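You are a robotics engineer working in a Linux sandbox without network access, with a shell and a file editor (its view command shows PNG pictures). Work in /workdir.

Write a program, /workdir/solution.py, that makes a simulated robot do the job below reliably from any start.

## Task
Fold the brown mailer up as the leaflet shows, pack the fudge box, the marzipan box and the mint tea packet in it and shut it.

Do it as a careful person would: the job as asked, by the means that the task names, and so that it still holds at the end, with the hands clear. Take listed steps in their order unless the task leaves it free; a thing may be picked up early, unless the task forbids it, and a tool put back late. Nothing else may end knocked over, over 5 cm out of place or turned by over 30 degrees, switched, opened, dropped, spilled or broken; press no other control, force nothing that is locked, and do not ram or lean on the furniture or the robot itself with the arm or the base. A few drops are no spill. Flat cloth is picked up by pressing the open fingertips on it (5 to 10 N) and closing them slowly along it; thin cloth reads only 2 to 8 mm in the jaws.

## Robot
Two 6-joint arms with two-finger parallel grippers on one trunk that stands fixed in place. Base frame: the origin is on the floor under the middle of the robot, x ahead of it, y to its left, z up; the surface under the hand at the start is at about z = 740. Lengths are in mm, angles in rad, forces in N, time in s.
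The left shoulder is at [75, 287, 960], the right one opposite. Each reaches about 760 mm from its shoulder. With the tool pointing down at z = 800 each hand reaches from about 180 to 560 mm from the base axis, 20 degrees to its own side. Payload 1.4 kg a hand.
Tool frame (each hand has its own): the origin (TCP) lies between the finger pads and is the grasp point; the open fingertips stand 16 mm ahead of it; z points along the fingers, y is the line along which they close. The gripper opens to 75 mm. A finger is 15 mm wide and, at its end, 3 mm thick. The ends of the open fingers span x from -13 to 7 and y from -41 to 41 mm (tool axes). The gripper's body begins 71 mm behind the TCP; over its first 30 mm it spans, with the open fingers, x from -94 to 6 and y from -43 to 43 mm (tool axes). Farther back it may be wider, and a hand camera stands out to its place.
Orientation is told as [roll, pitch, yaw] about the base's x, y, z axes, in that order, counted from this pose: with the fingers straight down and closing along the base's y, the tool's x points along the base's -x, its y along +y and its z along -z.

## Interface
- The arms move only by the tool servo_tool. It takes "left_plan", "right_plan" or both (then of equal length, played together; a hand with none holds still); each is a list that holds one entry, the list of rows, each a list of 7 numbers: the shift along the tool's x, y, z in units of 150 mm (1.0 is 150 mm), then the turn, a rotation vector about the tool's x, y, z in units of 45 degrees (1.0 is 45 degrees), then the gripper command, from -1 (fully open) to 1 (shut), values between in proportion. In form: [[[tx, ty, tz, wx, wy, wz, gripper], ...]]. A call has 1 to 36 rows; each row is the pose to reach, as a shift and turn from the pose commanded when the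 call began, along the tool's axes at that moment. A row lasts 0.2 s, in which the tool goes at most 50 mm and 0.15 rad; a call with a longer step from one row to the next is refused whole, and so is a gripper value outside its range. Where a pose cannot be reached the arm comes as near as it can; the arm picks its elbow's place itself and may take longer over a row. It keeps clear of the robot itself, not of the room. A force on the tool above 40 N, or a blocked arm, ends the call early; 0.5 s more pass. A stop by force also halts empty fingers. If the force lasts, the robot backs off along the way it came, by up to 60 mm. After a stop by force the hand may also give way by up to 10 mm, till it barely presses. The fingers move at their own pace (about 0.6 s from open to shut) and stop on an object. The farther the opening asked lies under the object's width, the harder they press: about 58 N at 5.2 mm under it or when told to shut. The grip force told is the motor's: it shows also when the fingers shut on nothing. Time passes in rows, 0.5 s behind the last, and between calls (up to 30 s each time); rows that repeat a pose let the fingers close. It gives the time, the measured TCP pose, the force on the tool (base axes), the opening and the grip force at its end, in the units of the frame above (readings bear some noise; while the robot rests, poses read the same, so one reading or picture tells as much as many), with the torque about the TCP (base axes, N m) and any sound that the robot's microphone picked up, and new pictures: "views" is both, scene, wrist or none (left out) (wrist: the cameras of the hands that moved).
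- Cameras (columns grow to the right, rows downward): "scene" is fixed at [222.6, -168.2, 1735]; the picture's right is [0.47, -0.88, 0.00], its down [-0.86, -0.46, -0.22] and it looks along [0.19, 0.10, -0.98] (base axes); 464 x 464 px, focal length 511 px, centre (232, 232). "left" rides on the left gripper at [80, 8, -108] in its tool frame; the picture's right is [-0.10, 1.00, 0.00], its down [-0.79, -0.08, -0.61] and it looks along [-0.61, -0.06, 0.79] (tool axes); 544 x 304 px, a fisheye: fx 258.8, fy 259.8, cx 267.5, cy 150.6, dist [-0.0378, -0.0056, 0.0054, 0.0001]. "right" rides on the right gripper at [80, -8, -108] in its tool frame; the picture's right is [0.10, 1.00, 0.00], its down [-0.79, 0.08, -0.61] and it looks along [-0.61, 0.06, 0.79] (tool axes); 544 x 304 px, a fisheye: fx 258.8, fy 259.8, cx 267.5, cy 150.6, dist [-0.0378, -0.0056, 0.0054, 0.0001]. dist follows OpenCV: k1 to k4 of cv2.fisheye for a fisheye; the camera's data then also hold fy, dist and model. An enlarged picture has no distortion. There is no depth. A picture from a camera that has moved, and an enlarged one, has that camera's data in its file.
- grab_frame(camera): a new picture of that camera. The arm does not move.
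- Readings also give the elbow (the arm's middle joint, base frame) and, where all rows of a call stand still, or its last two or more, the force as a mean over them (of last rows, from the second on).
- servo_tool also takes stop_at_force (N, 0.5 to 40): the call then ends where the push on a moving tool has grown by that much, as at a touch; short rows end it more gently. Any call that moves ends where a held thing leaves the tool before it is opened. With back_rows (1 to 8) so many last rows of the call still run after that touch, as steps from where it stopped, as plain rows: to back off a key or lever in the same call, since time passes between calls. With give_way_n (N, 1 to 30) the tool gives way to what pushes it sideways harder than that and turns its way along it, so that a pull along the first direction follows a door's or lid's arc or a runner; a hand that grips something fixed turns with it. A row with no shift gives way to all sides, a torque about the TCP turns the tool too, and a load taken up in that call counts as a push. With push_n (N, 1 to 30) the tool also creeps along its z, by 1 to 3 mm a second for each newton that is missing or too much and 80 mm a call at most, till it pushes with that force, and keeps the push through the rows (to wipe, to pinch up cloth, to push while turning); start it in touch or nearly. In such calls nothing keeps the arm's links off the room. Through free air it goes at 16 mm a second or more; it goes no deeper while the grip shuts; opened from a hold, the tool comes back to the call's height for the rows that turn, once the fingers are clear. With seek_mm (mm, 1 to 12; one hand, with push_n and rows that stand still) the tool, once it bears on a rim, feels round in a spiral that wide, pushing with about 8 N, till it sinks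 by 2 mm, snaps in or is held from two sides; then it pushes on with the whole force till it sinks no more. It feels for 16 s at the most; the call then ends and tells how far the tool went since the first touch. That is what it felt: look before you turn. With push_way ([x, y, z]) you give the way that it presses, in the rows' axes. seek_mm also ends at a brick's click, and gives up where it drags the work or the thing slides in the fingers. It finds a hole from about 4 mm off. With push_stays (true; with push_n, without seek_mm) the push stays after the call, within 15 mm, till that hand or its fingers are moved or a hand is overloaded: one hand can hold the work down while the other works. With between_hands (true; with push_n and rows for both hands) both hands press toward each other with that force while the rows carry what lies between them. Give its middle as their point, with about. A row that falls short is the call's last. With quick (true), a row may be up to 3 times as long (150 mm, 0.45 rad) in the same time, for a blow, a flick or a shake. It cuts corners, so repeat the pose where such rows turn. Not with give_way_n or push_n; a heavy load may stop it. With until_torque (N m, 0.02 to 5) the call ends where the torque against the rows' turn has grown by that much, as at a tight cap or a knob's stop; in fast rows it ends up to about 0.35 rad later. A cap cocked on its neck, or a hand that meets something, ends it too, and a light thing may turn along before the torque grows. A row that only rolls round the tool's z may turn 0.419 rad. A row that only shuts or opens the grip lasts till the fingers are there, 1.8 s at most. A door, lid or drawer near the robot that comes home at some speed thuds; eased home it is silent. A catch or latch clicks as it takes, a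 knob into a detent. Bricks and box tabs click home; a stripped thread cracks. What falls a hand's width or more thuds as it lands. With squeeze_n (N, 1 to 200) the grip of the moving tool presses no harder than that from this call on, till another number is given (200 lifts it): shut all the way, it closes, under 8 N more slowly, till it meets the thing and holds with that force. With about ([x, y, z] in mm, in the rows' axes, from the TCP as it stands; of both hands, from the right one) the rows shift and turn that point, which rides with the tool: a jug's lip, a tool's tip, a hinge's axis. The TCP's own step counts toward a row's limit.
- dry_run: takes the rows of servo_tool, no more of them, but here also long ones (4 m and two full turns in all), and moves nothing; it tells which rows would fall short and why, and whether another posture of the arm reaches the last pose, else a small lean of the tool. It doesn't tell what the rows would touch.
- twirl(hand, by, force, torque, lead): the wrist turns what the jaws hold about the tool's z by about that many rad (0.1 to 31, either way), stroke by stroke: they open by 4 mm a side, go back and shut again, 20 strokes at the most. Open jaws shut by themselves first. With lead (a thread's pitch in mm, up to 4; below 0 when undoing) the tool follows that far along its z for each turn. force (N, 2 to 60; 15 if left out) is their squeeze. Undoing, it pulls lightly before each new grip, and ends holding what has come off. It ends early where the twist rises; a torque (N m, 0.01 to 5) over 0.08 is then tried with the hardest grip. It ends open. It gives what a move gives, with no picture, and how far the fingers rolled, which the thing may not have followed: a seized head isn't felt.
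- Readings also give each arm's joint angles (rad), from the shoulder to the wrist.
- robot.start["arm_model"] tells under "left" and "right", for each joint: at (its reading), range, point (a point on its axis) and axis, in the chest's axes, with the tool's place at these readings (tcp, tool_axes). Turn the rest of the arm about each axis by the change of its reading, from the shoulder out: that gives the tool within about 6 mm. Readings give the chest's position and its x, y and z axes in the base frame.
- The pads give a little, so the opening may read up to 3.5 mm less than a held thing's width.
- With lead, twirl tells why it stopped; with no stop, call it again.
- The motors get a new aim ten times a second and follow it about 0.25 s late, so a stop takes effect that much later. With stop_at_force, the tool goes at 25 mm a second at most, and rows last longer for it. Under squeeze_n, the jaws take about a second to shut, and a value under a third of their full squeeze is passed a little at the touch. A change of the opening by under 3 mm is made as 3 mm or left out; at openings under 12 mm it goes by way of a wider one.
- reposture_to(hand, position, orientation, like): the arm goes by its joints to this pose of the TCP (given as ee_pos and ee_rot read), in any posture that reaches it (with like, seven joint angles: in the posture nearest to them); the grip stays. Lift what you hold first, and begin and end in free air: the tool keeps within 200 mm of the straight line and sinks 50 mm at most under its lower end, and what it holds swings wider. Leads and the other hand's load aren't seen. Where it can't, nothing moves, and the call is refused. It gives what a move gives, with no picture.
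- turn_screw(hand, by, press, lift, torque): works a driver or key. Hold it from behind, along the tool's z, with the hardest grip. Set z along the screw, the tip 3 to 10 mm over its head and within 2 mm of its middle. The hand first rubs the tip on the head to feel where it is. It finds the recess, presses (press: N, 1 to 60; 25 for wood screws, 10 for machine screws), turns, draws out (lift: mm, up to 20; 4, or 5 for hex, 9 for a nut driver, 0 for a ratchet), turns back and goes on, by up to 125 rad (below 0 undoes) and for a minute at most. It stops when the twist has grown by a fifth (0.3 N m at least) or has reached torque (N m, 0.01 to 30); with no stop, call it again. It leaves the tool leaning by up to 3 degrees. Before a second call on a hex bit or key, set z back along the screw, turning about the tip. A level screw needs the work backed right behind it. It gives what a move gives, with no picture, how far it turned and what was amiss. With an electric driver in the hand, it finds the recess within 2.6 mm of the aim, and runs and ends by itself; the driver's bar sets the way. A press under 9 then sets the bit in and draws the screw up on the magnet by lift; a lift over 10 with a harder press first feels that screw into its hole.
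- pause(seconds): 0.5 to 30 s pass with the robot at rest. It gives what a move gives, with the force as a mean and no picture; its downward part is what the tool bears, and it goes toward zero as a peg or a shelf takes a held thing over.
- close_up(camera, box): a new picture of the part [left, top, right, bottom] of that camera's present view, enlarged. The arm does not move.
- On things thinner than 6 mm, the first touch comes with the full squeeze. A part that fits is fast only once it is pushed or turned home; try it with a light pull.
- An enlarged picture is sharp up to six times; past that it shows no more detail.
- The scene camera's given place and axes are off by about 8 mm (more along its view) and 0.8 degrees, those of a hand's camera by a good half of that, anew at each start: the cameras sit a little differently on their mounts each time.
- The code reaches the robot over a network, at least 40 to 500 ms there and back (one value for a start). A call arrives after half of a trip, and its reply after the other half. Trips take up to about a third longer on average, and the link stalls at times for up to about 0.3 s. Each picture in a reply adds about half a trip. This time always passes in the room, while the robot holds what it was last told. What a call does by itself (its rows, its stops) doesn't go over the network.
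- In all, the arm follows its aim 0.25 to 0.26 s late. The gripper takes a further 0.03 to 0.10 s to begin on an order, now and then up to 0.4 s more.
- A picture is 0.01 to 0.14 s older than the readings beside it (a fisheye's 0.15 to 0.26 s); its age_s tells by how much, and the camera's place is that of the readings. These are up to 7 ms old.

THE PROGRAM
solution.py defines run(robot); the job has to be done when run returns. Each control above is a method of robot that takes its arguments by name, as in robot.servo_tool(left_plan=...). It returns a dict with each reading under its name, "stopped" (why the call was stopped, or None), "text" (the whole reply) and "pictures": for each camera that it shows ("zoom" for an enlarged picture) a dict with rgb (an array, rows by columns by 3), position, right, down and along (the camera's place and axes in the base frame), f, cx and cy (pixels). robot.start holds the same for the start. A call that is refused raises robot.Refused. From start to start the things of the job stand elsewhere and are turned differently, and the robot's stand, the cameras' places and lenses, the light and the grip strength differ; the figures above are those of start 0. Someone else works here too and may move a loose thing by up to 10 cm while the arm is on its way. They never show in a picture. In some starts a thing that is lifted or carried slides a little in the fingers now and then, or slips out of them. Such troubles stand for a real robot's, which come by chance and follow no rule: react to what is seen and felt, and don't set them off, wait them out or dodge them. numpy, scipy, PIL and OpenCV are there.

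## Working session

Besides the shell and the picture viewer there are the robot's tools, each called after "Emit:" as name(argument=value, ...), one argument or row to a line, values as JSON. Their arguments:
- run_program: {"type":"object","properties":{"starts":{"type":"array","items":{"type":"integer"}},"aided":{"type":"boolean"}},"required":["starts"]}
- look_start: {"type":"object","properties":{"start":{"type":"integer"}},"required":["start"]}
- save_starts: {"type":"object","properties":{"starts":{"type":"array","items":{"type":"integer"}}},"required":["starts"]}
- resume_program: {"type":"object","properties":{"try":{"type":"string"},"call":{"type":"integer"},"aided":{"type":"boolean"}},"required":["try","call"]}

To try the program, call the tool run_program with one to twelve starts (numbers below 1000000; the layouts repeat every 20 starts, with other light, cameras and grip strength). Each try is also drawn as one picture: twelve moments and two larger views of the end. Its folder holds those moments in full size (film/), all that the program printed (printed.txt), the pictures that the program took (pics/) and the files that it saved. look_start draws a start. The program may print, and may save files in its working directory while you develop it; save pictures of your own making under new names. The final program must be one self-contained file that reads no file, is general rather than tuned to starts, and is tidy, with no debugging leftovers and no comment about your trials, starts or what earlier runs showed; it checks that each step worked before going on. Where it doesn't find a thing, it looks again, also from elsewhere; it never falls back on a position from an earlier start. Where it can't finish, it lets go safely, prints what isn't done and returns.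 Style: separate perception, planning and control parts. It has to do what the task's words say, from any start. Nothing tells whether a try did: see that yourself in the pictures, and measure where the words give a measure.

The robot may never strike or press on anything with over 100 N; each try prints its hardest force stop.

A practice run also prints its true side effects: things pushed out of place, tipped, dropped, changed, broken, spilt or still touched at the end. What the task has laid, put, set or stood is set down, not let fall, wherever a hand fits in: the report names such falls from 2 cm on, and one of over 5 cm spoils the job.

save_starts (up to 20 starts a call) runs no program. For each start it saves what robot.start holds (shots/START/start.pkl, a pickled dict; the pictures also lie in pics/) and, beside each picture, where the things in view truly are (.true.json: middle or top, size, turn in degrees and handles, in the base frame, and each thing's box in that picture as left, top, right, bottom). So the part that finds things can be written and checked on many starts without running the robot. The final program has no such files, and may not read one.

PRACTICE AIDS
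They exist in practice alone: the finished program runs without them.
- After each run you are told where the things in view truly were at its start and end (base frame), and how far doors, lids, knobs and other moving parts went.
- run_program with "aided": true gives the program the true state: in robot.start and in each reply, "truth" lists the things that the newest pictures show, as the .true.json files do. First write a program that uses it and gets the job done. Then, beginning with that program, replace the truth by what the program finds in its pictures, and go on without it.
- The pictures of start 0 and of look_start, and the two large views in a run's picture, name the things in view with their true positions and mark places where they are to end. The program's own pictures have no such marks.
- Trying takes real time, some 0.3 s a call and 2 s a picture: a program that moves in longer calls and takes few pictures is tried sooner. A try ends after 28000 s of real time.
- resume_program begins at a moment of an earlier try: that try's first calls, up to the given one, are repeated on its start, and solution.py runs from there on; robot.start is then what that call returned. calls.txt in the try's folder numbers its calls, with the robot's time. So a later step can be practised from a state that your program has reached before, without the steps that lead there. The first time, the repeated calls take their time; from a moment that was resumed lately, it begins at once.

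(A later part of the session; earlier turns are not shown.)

```bash
cd /workdir; ls; ls src dev tmp data | head -120; wc -l src/*.py dev/*.py
```

```text
data
dev
lg
mk.sh
pics
runs
shots
solution.py
src
start0
tmp
data:
041.pkl
042.pkl
051.pkl
052.pkl
055.pkl
068.pkl
069.pkl
070.pkl
074.pkl
075.pkl
077.pkl
079.pkl
081.pkl
082.pkl
084.pkl
085.pkl
086_12.pkl
086_15.pkl

dev:
e1.py
e_lift.py
e_tuck.py
exp.py
lib.py
mkdata.py
plan.py
vlib.py
x0.py

src:
a_geometry.py
b_mailer.py
c_arm.py
d_control.py
e_vision.py
f_sight.py

tmp:
a.png
aim.py
b.png
blank.png
col.pkl
col.py
colx.npy
crop.py
err_086_12.pkl
err_086_15.pkl
fing.py
fitbody.py
fitcol.py
kp.py
lay.py
log.txt
m0.png
m1.png
mont.py
prepcol.py
rect.py
show.py
t.py
t1.py
t2.py
t3.py
t4.py
t5.py
t6.py
t7.py
t8.py
tab.py
tab2.py
tops.py
v.py
   93 src/a_geometry.py
   70 src/b_mailer.py
   93 src/c_arm.py
  107 src/d_control.py
  283 src/e_vision.py
  105 src/f_sight.py
   16 dev/e1.py
    9 dev/e_lift.py
   18 dev/e_tuck.py
   60 dev/exp.py
   33 dev/lib.py
   13 dev/mkdata.py
  335 dev/plan.py
   18 dev/vlib.py
  267 dev/x0.py
 1520 total
```

```bash
cd /workdir; cat src/a_geometry.py src/b_mailer.py src/c_arm.py src/d_control.py
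```

```text
"""Fold the brown mailer, pack three things in it and shut it.

Lengths are in mm, forces in N and angles in degrees unless a name says otherwise.
A pose is a 4 x 4 matrix.
"""
import re

import cv2
import numpy as np
from scipy import ndimage
from scipy.spatial.transform import Rotation

# ---------------------------------------------------------------- geometry

X, Y, UP = np.eye(3)
TABLE_Z = 740.0
FINGERS_DOWN = np.diag([-1.0, 1.0, -1.0])
SIDE = {"left": 1, "right": -1}
OTHER = {"left": "right", "right": "left"}


def vec(*values):
    return np.array(values, float)


def unit(v):
    return np.asarray(v, float) / np.linalg.norm(v)


def sin(deg):
    return np.sin(np.radians(deg))


def cos(deg):
    return np.cos(np.radians(deg))


def wrap(deg, period=360.0):
    return (deg + period / 2) % period - period / 2


def rotation(rotvec):
    return cv2.Rodrigues(np.asarray(rotvec, float))[0]


def rotvec_of(matrix):
    return Rotation.from_matrix(matrix[:3, :3]).as_rotvec()


def pose(matrix=np.eye(3), position=(0, 0, 0)):
    out = np.eye(4)
    out[:3, :3] = matrix
    out[:3, 3] = position
    return out


def shift(*offset):
    return pose(position=np.ravel(offset))


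def turn(axis, deg, through=(0, 0, 0)):
    """The motion that turns about a line."""
    matrix = rotation(unit(axis) * np.radians(deg))
    return pose(matrix, through - matrix @ through)


def inverse(t):
    return pose(t[:3, :3].T, -t[:3, :3].T @ t[:3, 3])


def apply(t, points):
    return np.asarray(points, float) @ t[:3, :3].T + t[:3, 3]


def blend(a, b, part):
    matrix = a[:3, :3] @ rotation(part * rotvec_of(a[:3, :3].T @ b[:3, :3]))
    return pose(matrix, a[:3, 3] + part * (b[:3, 3] - a[:3, 3]))


def on_table(x, y, yaw):
    return shift(x, y, TABLE_Z) @ turn(UP, yaw)


def yaw_of(t):
    return np.degrees(np.arctan2(t[1, 0] - t[0, 1], t[0, 0] + t[1, 1]))


def tool_pose(point, along, closing, tool_point=(0, 0, 16)):
    """The tool pose that puts tool_point at point, with the fingers pointing along a direction."""
    z = unit(along)
    y = unit(closing - z * np.dot(closing, z))
    matrix = np.column_stack([np.cross(y, z), y, z])
    return pose(matrix, point - matrix @ tool_point)


# ---------------------------------------------------------------- the mailer's build
# Mailer axes: u towards the lid, v to the left, z up from the table. Panels are given as they lie flat.

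CARD = 3.0
BASE_U, BASE_V = 59.0, 93.2
EAR_V, WING_V = 89.8, 82.4
WALL_TOP_V, INNER_V, SIDE_EDGE_V = 156.2, 163.1, 223.0
FRONT_EDGE_U, LID_U, FLAP_U, FLAP_EDGE_U = -121.0, 122.0, 235.0, 290.5


class Panel:
    """A flat piece of the blank, hinged to its parent along a crease."""

    def __init__(self, parent, crease, outward, outline):
        self.parent = parent
        self.crease = vec(*crease, CARD / 2)
        self.outward = vec(*outward, 0)
        self.axis = np.cross(self.outward, UP)
        self.outline = np.array(outline, float)
        if cv2.contourArea(self.outline.astype(np.float32), True) < 0:
            self.outline = self.outline[::-1]


def both_halves(half):
    return half + [(u, -v) for u, v in reversed(half)]


def build_panels():
    notch = [(FRONT_EDGE_U + 10.5 * sin(a), 10.5 * cos(a)) for a in (0, 36, 72)]
    panels = {
        "base": Panel(None, (0, 0), (1, 0), both_halves([(-BASE_U, BASE_V), (BASE_U, BASE_V)])),
        "front": Panel("base", (-BASE_U, 0), (-1, 0), both_halves([(-BASE_U, EAR_V), (FRONT_EDGE_U, EAR_V)] + notch)),
        "back": Panel("base", (BASE_U, 0), (1, 0), both_halves([(BASE_U, EAR_V), (LID_U, EAR_V)])),
        "lid": Panel("back", (LID_U, 0), (1, 0), both_halves([(LID_U, WING_V), (FLAP_U, WING_V)])),
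        "flap": Panel("lid", (FLAP_U, 0), (1, 0), both_halves([(FLAP_U, 76.5), (268, 76), (277, 74.5), (284, 70),
                                                               (288.5, 63), (FLAP_EDGE_U, 55)])),
    }
    ear = [(61.5, EAR_V), (61.5, 140), (65.5, 143.8), (102.5, 143.8), (117, 120), (119.5, EAR_V)]
    wing = [(124.5, WING_V), (126.5, 91), (131.5, 100), (140, 111), (151, 121), (174, 134.8), (210.5, 134.8),
            (228.5, WING_V)]
    outer = [(-59.7, BASE_V), (-59.7, WALL_TOP_V), (59.7, WALL_TOP_V), (59.7, BASE_V)]
    top = [(-56, WALL_TOP_V), (-56, INNER_V), (56, INNER_V), (56, WALL_TOP_V)]
    edge = [(20, SIDE_EDGE_V), (22, SIDE_EDGE_V + 2.3), (40, SIDE_EDGE_V + 2.3), (42, SIDE_EDGE_V), (52.5, SIDE_EDGE_V),
            (55.7, INNER_V)]
    inner = [(-u, v) for u, v in reversed(edge)] + edge
    for side, s in SIDE.items():
        for name, parent, crease_u, crease_v, outline in (
                ("front ear", "front", -90, EAR_V, [(-u, v) for u, v in ear]),
                ("back ear", "back", 90, EAR_V, ear),
                ("wing", "lid", 180, WING_V, wing),
                ("outer", "base", 0, BASE_V, outer),
                ("top", f"{side} outer", 0, WALL_TOP_V, top),
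                ("inner", f"{side} top", 0, INNER_V, inner)):
            panels[f"{side} {name}"] = Panel(parent, (crease_u, s * crease_v), (0, s), [(u, s * v) for u, v in outline])
    return panels


PANELS = build_panels()


def folded(name, angles):
    """The motion that takes a panel from flat to its place at these crease angles, in the mailer's axes."""
    t = np.eye(4)
    while PANELS[name].parent:
        panel = PANELS[name]
        t = turn(panel.axis, angles.get(name, 0.0), panel.crease) @ t
        name = panel.parent
    return t


# ---------------------------------------------------------------- the robot's build

JOINTS = [0, 1, 3, 4, 5, 6]
STIFFNESS = vec(320, 320, 320, 15, 15, 10)
TRUNK_FRONT, TRUNK_TOP = 146.0, 868.0
REACH_MARGIN = 0.015
TIP = vec(0, 0, 16)
HAND_BALLS = np.array([(x, s * y, z, radius) for s in (1, -1) for x, y, z, radius in
                       ((-10, 42, -15, 32), (-40, 20, -85, 66), (100, 28, -108, 12), (100, 28, -142, 12))], float)


class Arm:
    """Kinematics of one arm."""

    def __init__(self, start, hand):
        model = start["arm_model"][hand]
        chest = vec(*start["chest position"])
        self.at = np.array(model["at"], float)[JOINTS]
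        self.range = np.array(model["range"], float)[JOINTS]
        self.points = np.array(model["point"], float)[JOINTS] + chest
        self.axes = np.array([unit(model["axis"][j]) for j in JOINTS])
        self.tool = pose(Rotation.from_matrix(np.array(model["tool_axes"], float).T).as_matrix(), model["tcp"] + chest)
        self.home = vec(0, 0, 1, 1, 1, 0) * np.pi / 2
        self.home_tool, points, axes = self.forward(self.home)
        self.signs = np.sign([axes[0, 2], axes[4, 0], axes[5, 2]])
        self.shoulder = points[0]
        wrist = vec(points[5, 0], points[5, 1], points[4, 2])
        self.wrist_in_tool = apply(inverse(self.home_tool), wrist)
        links = np.diff(np.vstack([points[:4], wrist]), axis=0)
        self.links = links[:, 0] + 1j * links[:, 2]

    def forward(self, q):
        """The tool's pose, and each joint's point and axis."""
        t, points, axes = np.eye(4), [], []
        for point, axis, angle in zip(self.points, self.axes, q - self.at):
            points.append(apply(t, point))
            axes.append(t[:3, :3] @ axis)
            t = t @ turn(axis, np.degrees(angle), point)
        return t @ self.tool, np.array(points), np.array(axes)

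    def solve(self, t):
        """The joint angles for a pose, and their least distance (rad) to a limit: below 0 out of reach."""
        wrist = apply(t, self.wrist_in_tool) - self.shoulder
        azimuth = np.arctan2(wrist[1], wrist[0])
        m = rotation(-azimuth * UP) @ t[:3, :3] @ self.home_tool[:3, :3].T
        pitch = np.arctan2(m[0, 2], m[2, 2])
        swing, roll = -np.arcsin(np.clip(m[1, 2], -1, 1)), np.arctan2(m[1, 0], m[1, 1])
        base, upper, fore, last = self.links
        goal = np.hypot(wrist[0], wrist[1]) + 1j * wrist[2] - base - last * np.exp(-1j * pitch)
        bend = (abs(goal) ** 2 - abs(upper) ** 2 - abs(fore) ** 2) / (2 * abs(upper * fore))
        elbow = np.arccos(np.clip(bend, -1, 1)) + np.angle(fore / upper)
        lift = np.angle((upper + fore * np.exp(-1j * elbow)) / goal)
        q = self.home + vec(self.signs[0] * azimuth, lift, elbow, pitch - lift - elbow,
                            self.signs[1] * swing, self.signs[2] * roll)
        return q, min((q - self.range[:, 0]).min(), (self.range[:, 1] - q).min(), 3 * (0.97 - bend))

    def room(self, t):
        """How far (rad) a pose stays from the joints' limits and from the trunk; below 0 it is out of reach."""
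        q, margin = self.solve(t)
        points = np.vstack([apply(t, HAND_BALLS[:, :3]), self.forward(q)[1][3:5]])
        radii = np.r_[HAND_BALLS[:, 3], 59, 49]
        gaps = np.hypot(np.maximum(points[:, 0] - TRUNK_FRONT, 0), np.maximum(points[:, 2] - TRUNK_TOP, 0)) - radii
        return min(margin, gaps.min() / 200)

    def eased(self, t):
        """The pose, leant about the fingertips as little as the reach demands."""
        if self.room(t) > REACH_MARGIN:
            return t
        tip = apply(t, TIP)
        for deg in range(3, 40, 3):
            best = max((turn(vec(cos(way), sin(way), 0), deg, tip) @ t for way in range(0, 360, 45)), key=self.room)
            if self.room(best) > REACH_MARGIN:
                return best
        return t

    def loaded(self, t, force, at, moment):
        """The pose to command so that the soft joints, held at t, exert a force and a moment (N m)."""
        q, _ = self.solve(t)
        here, points, axes = self.forward(q)
        torque = np.cross(axes, at - points) @ force / 1000 + axes @ moment
        return self.forward(q + torque / STIFFNESS)[0] @ inverse(here) @ t


def hand_corners(width):
    """Corners of the fingers, the gripper's body and its camera, in the tool's axes."""
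    finger = [(-6, 0, 16), (6, 0, 16), (-6, 3, 16), (6, 3, 16), (-30, 10, -17), (6, 10, -17),
              (-55, 19, -38), (-95, 24, -57), (6, 24, -60)]
    fingers = [(x, s * (width / 2 + y), z) for x, y, z in finger for s in (1, -1)]
    body = [(x, y, z) for x in (-100, 6) for y in (-45, 45) for z in (-71, -110)]
    camera = [(x, y, z) for x in (70, 100) for y in (-28, 28) for z in (-108, -142)]
    return np.array(fingers + body + camera, float)


# ---------------------------------------------------------------- control

OPEN = 75.0
SAG = vec(0, 0, 2)
MIRROR = np.diag([1.0, -1.0, 1.0, 1.0])


class Key:
    """A pose of the tool, its opening, and the force and moment (N m) that it is to exert there."""

    def __init__(self, t, width, force=(0, 0, 0), at=None, moment=(0, 0, 0)):
        self.t, self.width = t, width
        self.force, self.moment = vec(*force), vec(*moment)
        self.at = apply(t, (0, 0, 16)) if at is None else vec(*at)

    def moved(self, motion):
        matrix = motion[:3, :3]
        return Key(motion @ self.t, self.width, matrix @ self.force, apply(motion, self.at), matrix @ self.moment)

    def on_side(self, side):
        """Keys are planned for the left side; the right side gets their mirror image."""
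        if side == "left":
            return self
        flip = vec(1, -1, 1)
        return Key(MIRROR @ self.t @ MIRROR, self.width, flip * self.force, flip * self.at, -flip * self.moment)


class Control:
    """Turns key poses into rows for the servo tool and keeps the latest readings."""

    def __init__(self, robot):
        self.robot, self.reading = robot, robot.start
        self.arms = {hand: Arm(robot.start, hand) for hand in SIDE}
        self.aim = {hand: self.measured(hand) for hand in SIDE}
        self.opening = {hand: self.width(hand) for hand in SIDE}

    def measured(self, hand):
        matrix = Rotation.from_euler("xyz", self.reading[hand + "_ee_rot"]).as_matrix() @ FINGERS_DOWN
        return pose(matrix, self.reading[hand + "_ee_pos"])

    def width(self, hand):
        return self.reading[hand + "_width"]

    def force(self, hand):
        return vec(*self.reading[hand + "_wrist_force"])

    def resync(self, hand):
        """In free air the hand rests near its command: what lies beyond the joints' friction is a lost count."""
        here, aim = self.measured(hand), self.aim[hand]
        off = here[:3, 3] + SAG - aim[:3, 3]
        twist = rotvec_of(here @ inverse(aim))
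        self.aim[hand] = pose(rotation(twist - np.clip(twist, -0.012, 0.012)) @ aim[:3, :3],
                              aim[:3, 3] + off - np.clip(off, -1.5, 1.5))

    def between(self, stations, step):
        """Rows that lead from the present aim through the stations, none longer than a step."""
        rows = {hand: [(self.aim[hand], self.opening[hand])] for hand in stations}
        for index in range(max(len(way) for way in stations.values())):
            goals = {hand: way[min(index, len(way) - 1)] for hand, way in stations.items()}
            ways = [inverse(rows[hand][-1][0]) @ goal for hand, (goal, _) in goals.items()]
            count = int(np.ceil(max(max(np.linalg.norm(way[:3, 3]) / step, np.linalg.norm(rotvec_of(way)) / 0.13, 1)
                                    for way in ways) - 1e-6))
            for hand, (goal, width) in goals.items():
                origin = rows[hand][-1][0]
                rows[hand] += [(blend(origin, goal, (k + 1) / count), width) for k in range(count)]
        return {hand: way[1:] for hand, way in rows.items()}

    def rows(self, plans, step, hold):
        """The poses and openings, row by row and all within reach, that lead each hand through its keys."""
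        rows = {hand: [(self.arms[hand].loaded(key.t, key.force, key.at, key.moment), key.width) for key in keys]
                for hand, keys in plans.items()}
        for _ in range(2):
            eased = {hand: [(self.arms[hand].eased(t), width) for t, width in way] for hand, way in rows.items()}
            rows = self.between(eased, step)
        return {hand: way + way[-1:] * hold for hand, way in rows.items()}

    def call(self, rows, **options):
        for hand, way in rows.items():
            ways = [(inverse(self.aim[hand]) @ t, width) for t, width in way]
            options[hand + "_plan"] = [[[*(t[:3, 3] / 150), *(rotvec_of(t) / (np.pi / 4)), 1 - 2 * width / OPEN]
                                        for t, width in ways]]
        self.reading = self.robot.servo_tool(**options)
        for hand, way in rows.items():
            self.aim[hand], self.opening[hand] = way[-1]
        short = [hand for hand in rows if any(name.startswith(hand + " hand out of") for name in self.reading)]
        for hand in SIDE if self.reading["stopped"] else short:
            self.aim[hand] = self.measured(hand)
        return not (self.reading["stopped"] or short)

    def move(self, plans, step=30.0, hold=1, views="none", free=False, **options):
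        """Leads the hands through their keys; tells whether they got to the end."""
        rows = self.rows(plans, step, hold)
        standing = {hand: [(self.aim[hand], self.opening[hand])] for hand in SIDE if hand not in plans}
        while any(rows.values()):
            last = all(len(way) <= 36 for way in rows.values())
            if self.call({hand: way[:36] for hand, way in rows.items()}, views=views if last else "none", **options):
                rows = {hand: way[36:] for hand, way in rows.items()}
                continue
            slip = re.search(r"row (\d+).*left the tool", self.reading["stopped"] or "")
            if not slip:
                return False
            rows = self.between({**standing, **{hand: way[int(slip[1]) - 1:] for hand, way in rows.items()}}, step)
        for hand in plans if free else ():
            self.resync(hand)
        return True
```

```bash
cd /workdir; cat src/e_vision.py src/f_sight.py
```

```text
# ---------------------------------------------------------------- perception: pictures

CARD_TINT = vec(0.24, 0.37)
GRIPPER_IN_PICTURE = np.s_[280:300, 200:340]
NAMES = list(PANELS)
CREASES = NAMES[1:]


def ramp(values, zero, one):
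    return np.clip((values - zero) / (one - zero), 0, 1)


def tints(rgb):
    """Log ratios red to green and green to blue, and the log brightness."""
    logs = np.log(cv2.GaussianBlur(rgb.astype(np.float32), (0, 0), 0.7) + 4)
    return logs[..., 0] - logs[..., 1], logs[..., 1] - logs[..., 2], logs.max(2)


def colour_cast(rgb):
    """How far the card in a picture is off its usual tint; None if little card shows."""
    red, yellow, light = tints(rgb)
    card = (red > 0.13) & (red < 0.42) & (yellow > 0.27) & (yellow < 0.65) & (light > np.log(90))
    return vec(np.median(red[card]), np.median(yellow[card])) - CARD_TINT if card.mean() > 0.03 else None


class View:
    """A picture, its camera, and what each pixel looks like."""

    def __init__(self, picture, cast):
        axes = np.column_stack([picture["right"], picture["down"], picture["along"]])
        self.pose = pose(Rotation.from_matrix(axes).as_matrix(), picture["position"])
        self.focal = vec(picture["f"], picture.get("fy", picture["f"]))
        self.centre = vec(picture["cx"], picture["cy"])
        self.angles = np.linspace(0, 1.45, 300)
        if "dist" in picture:
            self.radii = self.angles * np.polyval([*picture["dist"][::-1], 1], self.angles ** 2)
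        else:
            self.radii = np.tan(self.angles)
        self.rgb = picture["rgb"]
        red, yellow, self.light = tints(self.rgb)
        self.red, self.yellow = red - float(cast[0]), yellow - float(cast[1])
        brown, off_brown = 0.53 * self.red + 0.85 * self.yellow, 0.85 * self.red - 0.53 * self.yellow
        over_hand = self.light - float(np.median(self.light[GRIPPER_IN_PICTURE]) if "dist" in picture else np.log(45))
        self.card = ramp(brown - 0.14 * ramp(over_hand, 0.7, 0.2), 0.27, 0.38) * ramp(abs(off_brown + 0.01), 0.17, 0.08)
        self.dark = ramp(over_hand + 0.35 * ramp(off_brown, -0.08, -0.16), 0.85, 0.65) * (1 - self.card)
        self.size = vec(*self.light.shape[::-1])

    def pixels(self, points):
        """Where points, given in the camera's axes, show."""
        aside = np.hypot(points[:, 0], points[:, 1]) + 1e-9
        radius = np.interp(np.arctan2(aside, points[:, 2]), self.angles, self.radii)
        return self.centre + self.focal * points[:, :2] * (radius / aside)[:, None]

    def rays(self, pixels):
        """The directions, in the camera's axes, in which pixels look."""
        flat = (pixels - self.centre) / self.focal
        radius = np.hypot(flat[:, 0], flat[:, 1]) + 1e-9
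        angle = np.interp(radius, self.radii, self.angles)
        return np.column_stack([flat * (np.sin(angle) / radius)[:, None], np.cos(angle)])

    def shows(self, pixels):
        in_circle = np.hypot(*((pixels - self.centre) / self.focal).T) < 1.02
        return in_circle & (pixels > 2).all(1) & (pixels < self.size - 3).all(1)

    def profiles(self, layer, pixels, normals, steps):
        """A layer's values along each normal, averaged a little across it."""
        along = pixels[:, None] + normals[:, None] * steps[:, None]
        across = (normals[:, ::-1] * (1.5, -1.5))[:, None]
        return np.mean([cv2.remap(layer, (along + k * across).astype(np.float32), None, cv2.INTER_LINEAR,
                                  borderMode=cv2.BORDER_REPLICATE) for k in (-1, 0, 1)], axis=0)


# ---------------------------------------------------------------- perception: fitting outlines to pictures

def twist(x, about=(0, 0, 0)):
    """The motion of a shift x[:3] and a turn x[3:] about a point."""
    matrix = rotation(np.radians(x[3:6]))
    return pose(matrix, x[:3] + about - matrix @ about)


def rigid_slopes(points, outward, frame):
    """How far points go outward for each unit of a twist in a frame's own axes."""
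    matrix = frame[:3, :3]
    return np.hstack([outward @ matrix, np.radians(np.cross(points - frame[:3, 3], outward) @ matrix)])


class Outline:
    """Points of a model's outline in a camera's axes, and how they go outward with each parameter."""

    def __init__(self, points, outward, slopes, lengths, before_itself=None):
        self.points, self.outward, self.slopes, self.lengths = points, outward, slopes, lengths
        self.before_itself = np.zeros(len(points), bool) if before_itself is None else before_itself


class Looks:
    """What tells a thing in a view: its own pixels, those that may hide it, and the layers that change at its edge."""

    def __init__(self, view, own, cover, layers):
        self.view, self.own, self.cover, self.layers = view, own, cover, layers

    def edges(self, pixels, normals, before_itself, spreads):
        """The likeliest offset of the edge along each normal, its clearness (0 to 1), and whether it is covered."""
        reach = int(min(45, 3 * spreads.max() + 3))
        steps = np.arange(-reach - 7.0, reach + 8)
        own, cover, light = (self.view.profiles(layer, pixels, normals, steps)
                             for layer in (self.own, self.cover, self.view.light))

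        def mean(values, first, last):
            return np.mean([values[:, 7 + k:8 + k + 2 * reach] for k in range(first, last + 1)], axis=0)

        ground = np.clip(1 - own - cover, 0, 1)
        to_ground = (0.5 * (mean(ground, 1, 1) - mean(ground, -1, -1) + mean(ground, 1, 3) - mean(ground, -3, -1))
                     * ramp(mean(own, -7, -2), 0.15, 0.6))
        to_itself = (np.tanh(abs(mean(light, 1, 2) - mean(light, -2, -1)) / 0.25)
                     * ramp(mean(own, -7, -1), 0.3, 0.7) * ramp(mean(own, 2, 6), 0.5, 0.9))
        strength = np.where(before_itself[:, None], to_itself, to_ground)
        offsets = steps[7:-7]
        peaks = (strength >= np.roll(strength, 1, 1)) & (strength >= np.roll(strength, -1, 1))
        best = (peaks * strength / (1 + (offsets / (1.5 * spreads[:, None])) ** 2)).argmax(1)
        found = offsets[best] + ~before_itself * self.halfway(pixels + normals * offsets[best][:, None], normals)
        covered = np.maximum(mean(cover, -6, -3), mean(cover, 2, 5))[:, reach] > 0.5
        return found, ramp(strength[np.arange(len(best)), best], 0.15, 0.6), covered

    def halfway(self, pixels, normals):
        """How far along each normal the colour is half way from the inner to the outer one."""
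        colours = np.dstack([self.view.profiles(layer, pixels, normals, np.arange(-5.0, 6)) for layer in self.layers])
        inner = colours[:, :3].mean(1)
        change = colours[:, -3:].mean(1) - inner
        part = np.einsum("nkc,nc->nk", colours[:, 2:-2] - inner[:, None], change)
        return np.clip(3.5 - np.clip(part / ((change ** 2).sum(1)[:, None] + 1e-4), 0, 1).sum(1), -1.5, 1.5)


class Fit:
    """The parameters that lay a model's outline on the edges in a picture, near a Gaussian prior about zero."""

    def __init__(self, looks, model, prior, first=None, rounds=9, search=1.0):
        view, firmness = looks.view, np.linalg.inv(prior)
        self.x = np.zeros(len(prior)) if first is None else first.copy()
        self.covariance, self.share, self.support = prior, 0.0, 0.0
        for index in range(rounds):
            outline = model(self.x)
            if len(outline.points) < 5:
                return
            pixels = view.pixels(outline.points)
            normals = (view.pixels(outline.points + 0.1 * outline.outward) - pixels) * 10
            scale = np.linalg.norm(normals, axis=1)
            normals /= scale[:, None]
            slopes = outline.slopes * scale[:, None]
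            doubt = np.sqrt(((slopes @ prior) * slopes).sum(1)) * search * 0.55 ** index
            spreads = np.hypot(doubt, 1 + 0.3 * scale)
            offsets, clear, covered = looks.edges(pixels, normals, outline.before_itself, spreads)
            worth = np.minimum(1, scale * outline.lengths / 10) * np.where(outline.before_itself, 0.4, 1)
            step = np.zeros(len(prior))
            for _ in range(3):
                weights = worth * clear / (1 + ((offsets - slopes @ step) / spreads) ** 2) ** 2 / (1.5 * spreads) ** 2
                normal = slopes.T * weights @ slopes + firmness
                step = np.linalg.solve(normal, slopes.T * weights @ offsets - firmness @ self.x)
            self.x = self.x + step
        self.covariance = np.linalg.inv(normal)
        self.outline, self.pixels = outline, pixels
        self.worth = worth * ~covered
        self.agrees = (clear > 0.3) & (abs(offsets - slopes @ step) < 1.5 * spreads)
        self.support = self.worth @ self.agrees
        self.share = self.support / (self.worth.sum() + 1)
        self.surprise = self.x @ firmness @ self.x


def polyline(corners, spacing):
    """Points along a line through corners, and its direction at each."""
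    points, directions = [], []
    for a, b in zip(corners, corners[1:]):
        count = max(1, round(np.linalg.norm(b - a) / spacing))
        points += [a + (b - a) * (k + 0.5) / count for k in range(count)]
        directions += [unit(b - a)] * count
    return np.array(points), np.array(directions)


def across(points, directions):
    """Unit vectors at right angles to lines and to the rays that see them, and how unshortened the lines show."""
    normals = np.cross(directions, points / np.linalg.norm(points, axis=1)[:, None])
    extent = np.linalg.norm(normals, axis=1) + 1e-9
    return normals / extent[:, None], extent


FINGER_OUTLINE = np.array([(6, 18.5, -36), (6, 14.8, -27), (6, 10.3, -17), (6, 6, -3), (6, 2.9, 16.3), (6, 0, 16.2),
                           (-5.5, 0, 16), (-21.8, 0, -4.5), (-34, 0, -25)])


def find_mount(view, tool, width):
    """Where the camera truly sits in the tool's axes, told by the outline of the open fingers; None if unclear."""
    nominal = inverse(view.pose) @ tool
    sides = [(s, *polyline((FINGER_OUTLINE + width / 2 * Y) * (1, s, 1), 1.5)) for s in (1, -1)]
    places = np.vstack([points for _, points, _ in sides])
    directions = np.vstack([s * along for s, _, along in sides])

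    def model(x):
        frame = nominal @ twist(x)
        points = apply(frame, places)
        outward, extent = across(points, directions @ frame[:3, :3].T)
        return Outline(points, -outward, rigid_slopes(points, -outward, frame), 4 * extent)

    fit = Fit(Looks(view, view.dark, 0 * view.dark, [view.light]), model, np.diag(vec(5, 5, 5, 0.4, 0.4, 0.4) ** 2))
    return inverse(nominal @ twist(fit.x)) if fit.share > 0.92 else None


# ---------------------------------------------------------------- perception: how the mailer looks

def panel_rim():
    """Points along the panels' rims: panel, place, direction, and whether the rim is a crease there."""
    rim = []
    for index, (name, panel) in enumerate(PANELS.items()):
        hinges = [p for n, p in PANELS.items() if p.parent and name in (n, p.parent)]
        corners = [vec(*corner, CARD / 2) for corner in (*panel.outline, panel.outline[0])]
        for point, direction in zip(*polyline(corners, 5)):
            crease = any(abs((point - p.crease) @ p.outward) + abs(direction @ p.outward) < 0.1 for p in hinges)
            rim.append((index, *point, *direction, crease))
    rim = np.array(rim)
    return rim[:, 0].astype(int), rim[:, 1:4], rim[:, 4:7], rim[:, 7] > 0


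def panel_faces():
    """The planes that bound each panel, outward normal first."""
    faces = []
    for panel in PANELS.values():
        hull = cv2.convexHull(panel.outline.astype(np.float32))[:, 0].astype(float)
        normals = [unit((b[1] - a[1], a[0] - b[0], 0)) for a, b in zip(hull, np.roll(hull, -1, 0))]
        faces.append(np.array([(0, 0, 1, -CARD), (0, 0, -1, 0)] + [(*n, -n[:2] @ a) for n, a in zip(normals, hull)]))
    return faces


def lineage(name):
    return [name] + lineage(PANELS[name].parent) if PANELS[name].parent else []


RIM_PANEL, RIM_PLACE, RIM_DIRECTION, RIM_IS_CREASE = panel_rim()
FACES = panel_faces()
FIRST_FACE = np.cumsum([0] + [len(faces) for faces in FACES[:-1]])
MOVED_BY = np.array([[crease in lineage(name) for crease in CREASES] for name in NAMES])


class Shape:
    """The mailer at some crease angles, in the axes of a camera."""

    def __init__(self, place, angles):
        frames = {"base": place}
        for name, angle in zip(CREASES, angles):
            panel = PANELS[name]
            frames[name] = frames[panel.parent] @ turn(panel.axis, angle, panel.crease)
        self.frames = np.array([frames[name] for name in NAMES])
        self.faces = np.vstack([faces @ inverse(frame) for faces, frame in zip(FACES, self.frames)]).astype(np.float32)
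        self.pivots = np.array([apply(frames[name], PANELS[name].crease) for name in CREASES])
        self.axes = np.array([frames[name][:3, :3] @ PANELS[name].axis for name in CREASES])

    def depths(self, rays):
        """How far each ray goes to each panel; infinite where it misses."""
        slope = self.faces[:, :3] @ rays.T.astype(np.float32) + np.float32(1e-9)
        reach = -self.faces[:, 3:] / slope
        enter = np.maximum.reduceat(np.where(slope < 0, reach, 0), FIRST_FACE)
        leave = np.minimum.reduceat(np.where(slope > 0, reach, np.inf), FIRST_FACE)
        return np.where(enter < leave, enter, np.inf)

    def outline(self, view):
        """Where card ends in the picture; the parameters are the base's twist and the crease angles."""
        matrices = self.frames[RIM_PANEL, :3, :3]
        points = np.einsum("nij,nj->ni", matrices, RIM_PLACE) + self.frames[RIM_PANEL, :3, 3]
        along = np.einsum("nij,nj->ni", matrices, RIM_DIRECTION)
        ranges = np.linalg.norm(points, axis=1)
        outward, extent = across(points, along)
        outward *= np.sign((outward * np.cross(along, matrices[:, :, 2])).sum(1))[:, None]
        half = np.where(RIM_IS_CREASE, 1, abs((outward * matrices[:, :, 2]).sum(1))) * CARD / 2
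        shown = np.flatnonzero(view.shows(view.pixels(points)) & (extent > 0.3) & (ranges > 30))
        rim = points + outward * half[:, None]
        beside = (rim + outward * (1.0 + ranges / 200)[:, None])[shown]
        behind = self.depths(beside / np.linalg.norm(beside, axis=1)[:, None]).min(0) - ranges[shown]
        before = self.depths(points[shown] / ranges[shown, None])
        before[RIM_PANEL[shown], np.arange(len(shown))] = np.inf
        clear = (before.min(0) > ranges[shown] - 5) & (behind > 9)
        rim, outward, panels, extent = (values[shown[clear]] for values in (rim, outward, RIM_PANEL, extent))
        swings = np.einsum("nkj,kj->nk", np.cross(rim[:, None] - self.pivots, outward[:, None]), self.axes)
        slopes = np.hstack([rigid_slopes(rim, outward, self.frames[0]), np.radians(swings) * MOVED_BY[panels]])
        return Outline(rim, outward, slopes, 5 * extent, np.isfinite(behind[clear]))


# ---------------------------------------------------------------- perception: tracking

ARM_DOUBT = vec(1.5, 1.5, 1.5, 2.2, 2.2, 2.5, 0.4, 0.4, 0.7, 0.5, 4, 4, 4)
ARM_SAG = vec(0, 0, 0, 0, 0, 0, 0, 0, 0.8, 1.4, 0, 0, 0)
PICTURE_DOUBT = vec(0.8, 0.8, 0.5, 0.25, 0.25, 0.25)
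ARM_STATE = {"left": np.s_[0:13], "right": np.s_[13:26]}
BOX_STATE, ANGLE_STATE, NOISE_STATE = np.s_[26:32], np.s_[32:48], np.s_[48:54]
STATES = 48


class ArmError:
    """How a hand truly lies off its reading: joint offsets, joints that sag under its weight, and a shift."""

    def __init__(self, arm, hand):
        self.arm, self.values = arm, ARM_SAG.copy()
        self.middle = self.joint_slopes(pose(FINGERS_DOWN, (360, 80 * SIDE[hand], 800)))[0][:3]

    def joint_slopes(self, t):
        """The tool's twist about its TCP for each joint parameter, and each joint's turn for it."""
        _, points, axes = self.arm.forward(self.arm.solve(t)[0])
        levers = np.cross(axes, apply(t, (-20, 0, -110)) - points) @ -UP / 100
        turns = np.hstack([np.eye(6), np.diag(levers)[:, 1:5]])
        return np.vstack([np.radians(np.cross(axes, t[:3, 3] - points)).T, axes.T]) @ turns, turns

    def slopes(self, t):
        slopes = self.joint_slopes(t)[0]
        slopes[:3] -= self.middle
        return np.hstack([slopes, np.eye(6, 3)])

    def true_pose(self, read):
        return twist(self.slopes(read) @ self.values, read[:3, 3]) @ read

    def read_pose(self, true):
        read = true
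        for _ in range(2):
            read = read @ inverse(self.true_pose(read)) @ true
        return read


class Tracker:
    """What is known of the mailer's place, its creases and the arms' errors; refined by each picture."""

    def __init__(self, errors):
        self.errors = errors
        self.box, self.angles = np.eye(4), dict.fromkeys(CREASES, 0.0)
        self.covariance = np.diag(np.r_[ARM_DOUBT, ARM_DOUBT, np.ones(6), np.full(16, 0.2)] ** 2)

    def forget(self, indices, doubts):
        self.covariance[indices, :] = self.covariance[:, indices] = 0
        self.covariance[indices, indices] = np.square(doubts)

    def place(self, box, slide, yaw, tilt=0.15):
        """Expects the mailer at a pose, give or take a slide (mm), a turn and a tilt (degrees)."""
        self.box = box
        self.forget(np.r_[BOX_STATE], (slide, slide, 0.1 + tilt, tilt, tilt, yaw))

    def expect(self, angles, doubt):
        self.angles.update(angles)
        self.forget([ANGLE_STATE.start + CREASES.index(name) for name in angles], doubt)

    def doubt(self, crease):
        index = ANGLE_STATE.start + CREASES.index(crease)
        return np.sqrt(self.covariance[index, index])

    def shape(self, camera, x=np.zeros(NOISE_STATE.stop)):
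        angles = [self.angles[name] for name in CREASES] + x[ANGLE_STATE]
        return Shape(inverse(camera) @ self.box @ twist(x[BOX_STATE]), angles)

    def fit(self, shot, first=None, load=1.0, **options):
        """Lays the mailer on a hand's picture. A loaded hand lies farther off its reading."""
        view, arm_slopes = shot.view, self.errors[shot.hand].slopes(shot.read)
        tool = self.errors[shot.hand].true_pose(shot.read)

        def camera(x):
            return twist(arm_slopes @ x[ARM_STATE[shot.hand]] + x[NOISE_STATE], tool[:3, 3]) @ tool @ shot.mount

        def model(x):
            outline = self.shape(camera(x), x).outline(view)
            by_hand = -rigid_slopes(outline.points, outline.outward, inverse(camera(x)) @ shift(tool[:3, 3]))
            slopes = np.hstack([np.zeros((len(by_hand), BOX_STATE.start)), outline.slopes, by_hand])
            slopes[:, ARM_STATE[shot.hand]] = by_hand @ arm_slopes
            outline.slopes = slopes
            return outline

        prior = np.diag(np.r_[np.zeros(STATES), (PICTURE_DOUBT * load) ** 2])
        prior[:STATES, :STATES] = self.covariance
        fit = Fit(Looks(view, view.card, view.dark, [view.red, view.yellow]), model, prior, first, **options)
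        fit.camera = camera(fit.x)
        return fit

    def adopt(self, fit):
        for hand, error in self.errors.items():
            error.values = error.values + fit.x[ARM_STATE[hand]]
        self.box = self.box @ twist(fit.x[BOX_STATE])
        self.angles = {name: self.angles[name] + change for name, change in zip(CREASES, fit.x[ANGLE_STATE])}
        self.covariance = fit.covariance[:STATES, :STATES].copy()


class Shot:
    """A hand's picture, with the pose that the hand read and its camera's place on it."""

    def __init__(self, hand, view, read, mount):
        self.hand, self.view, self.read, self.mount = hand, view, read, mount
```

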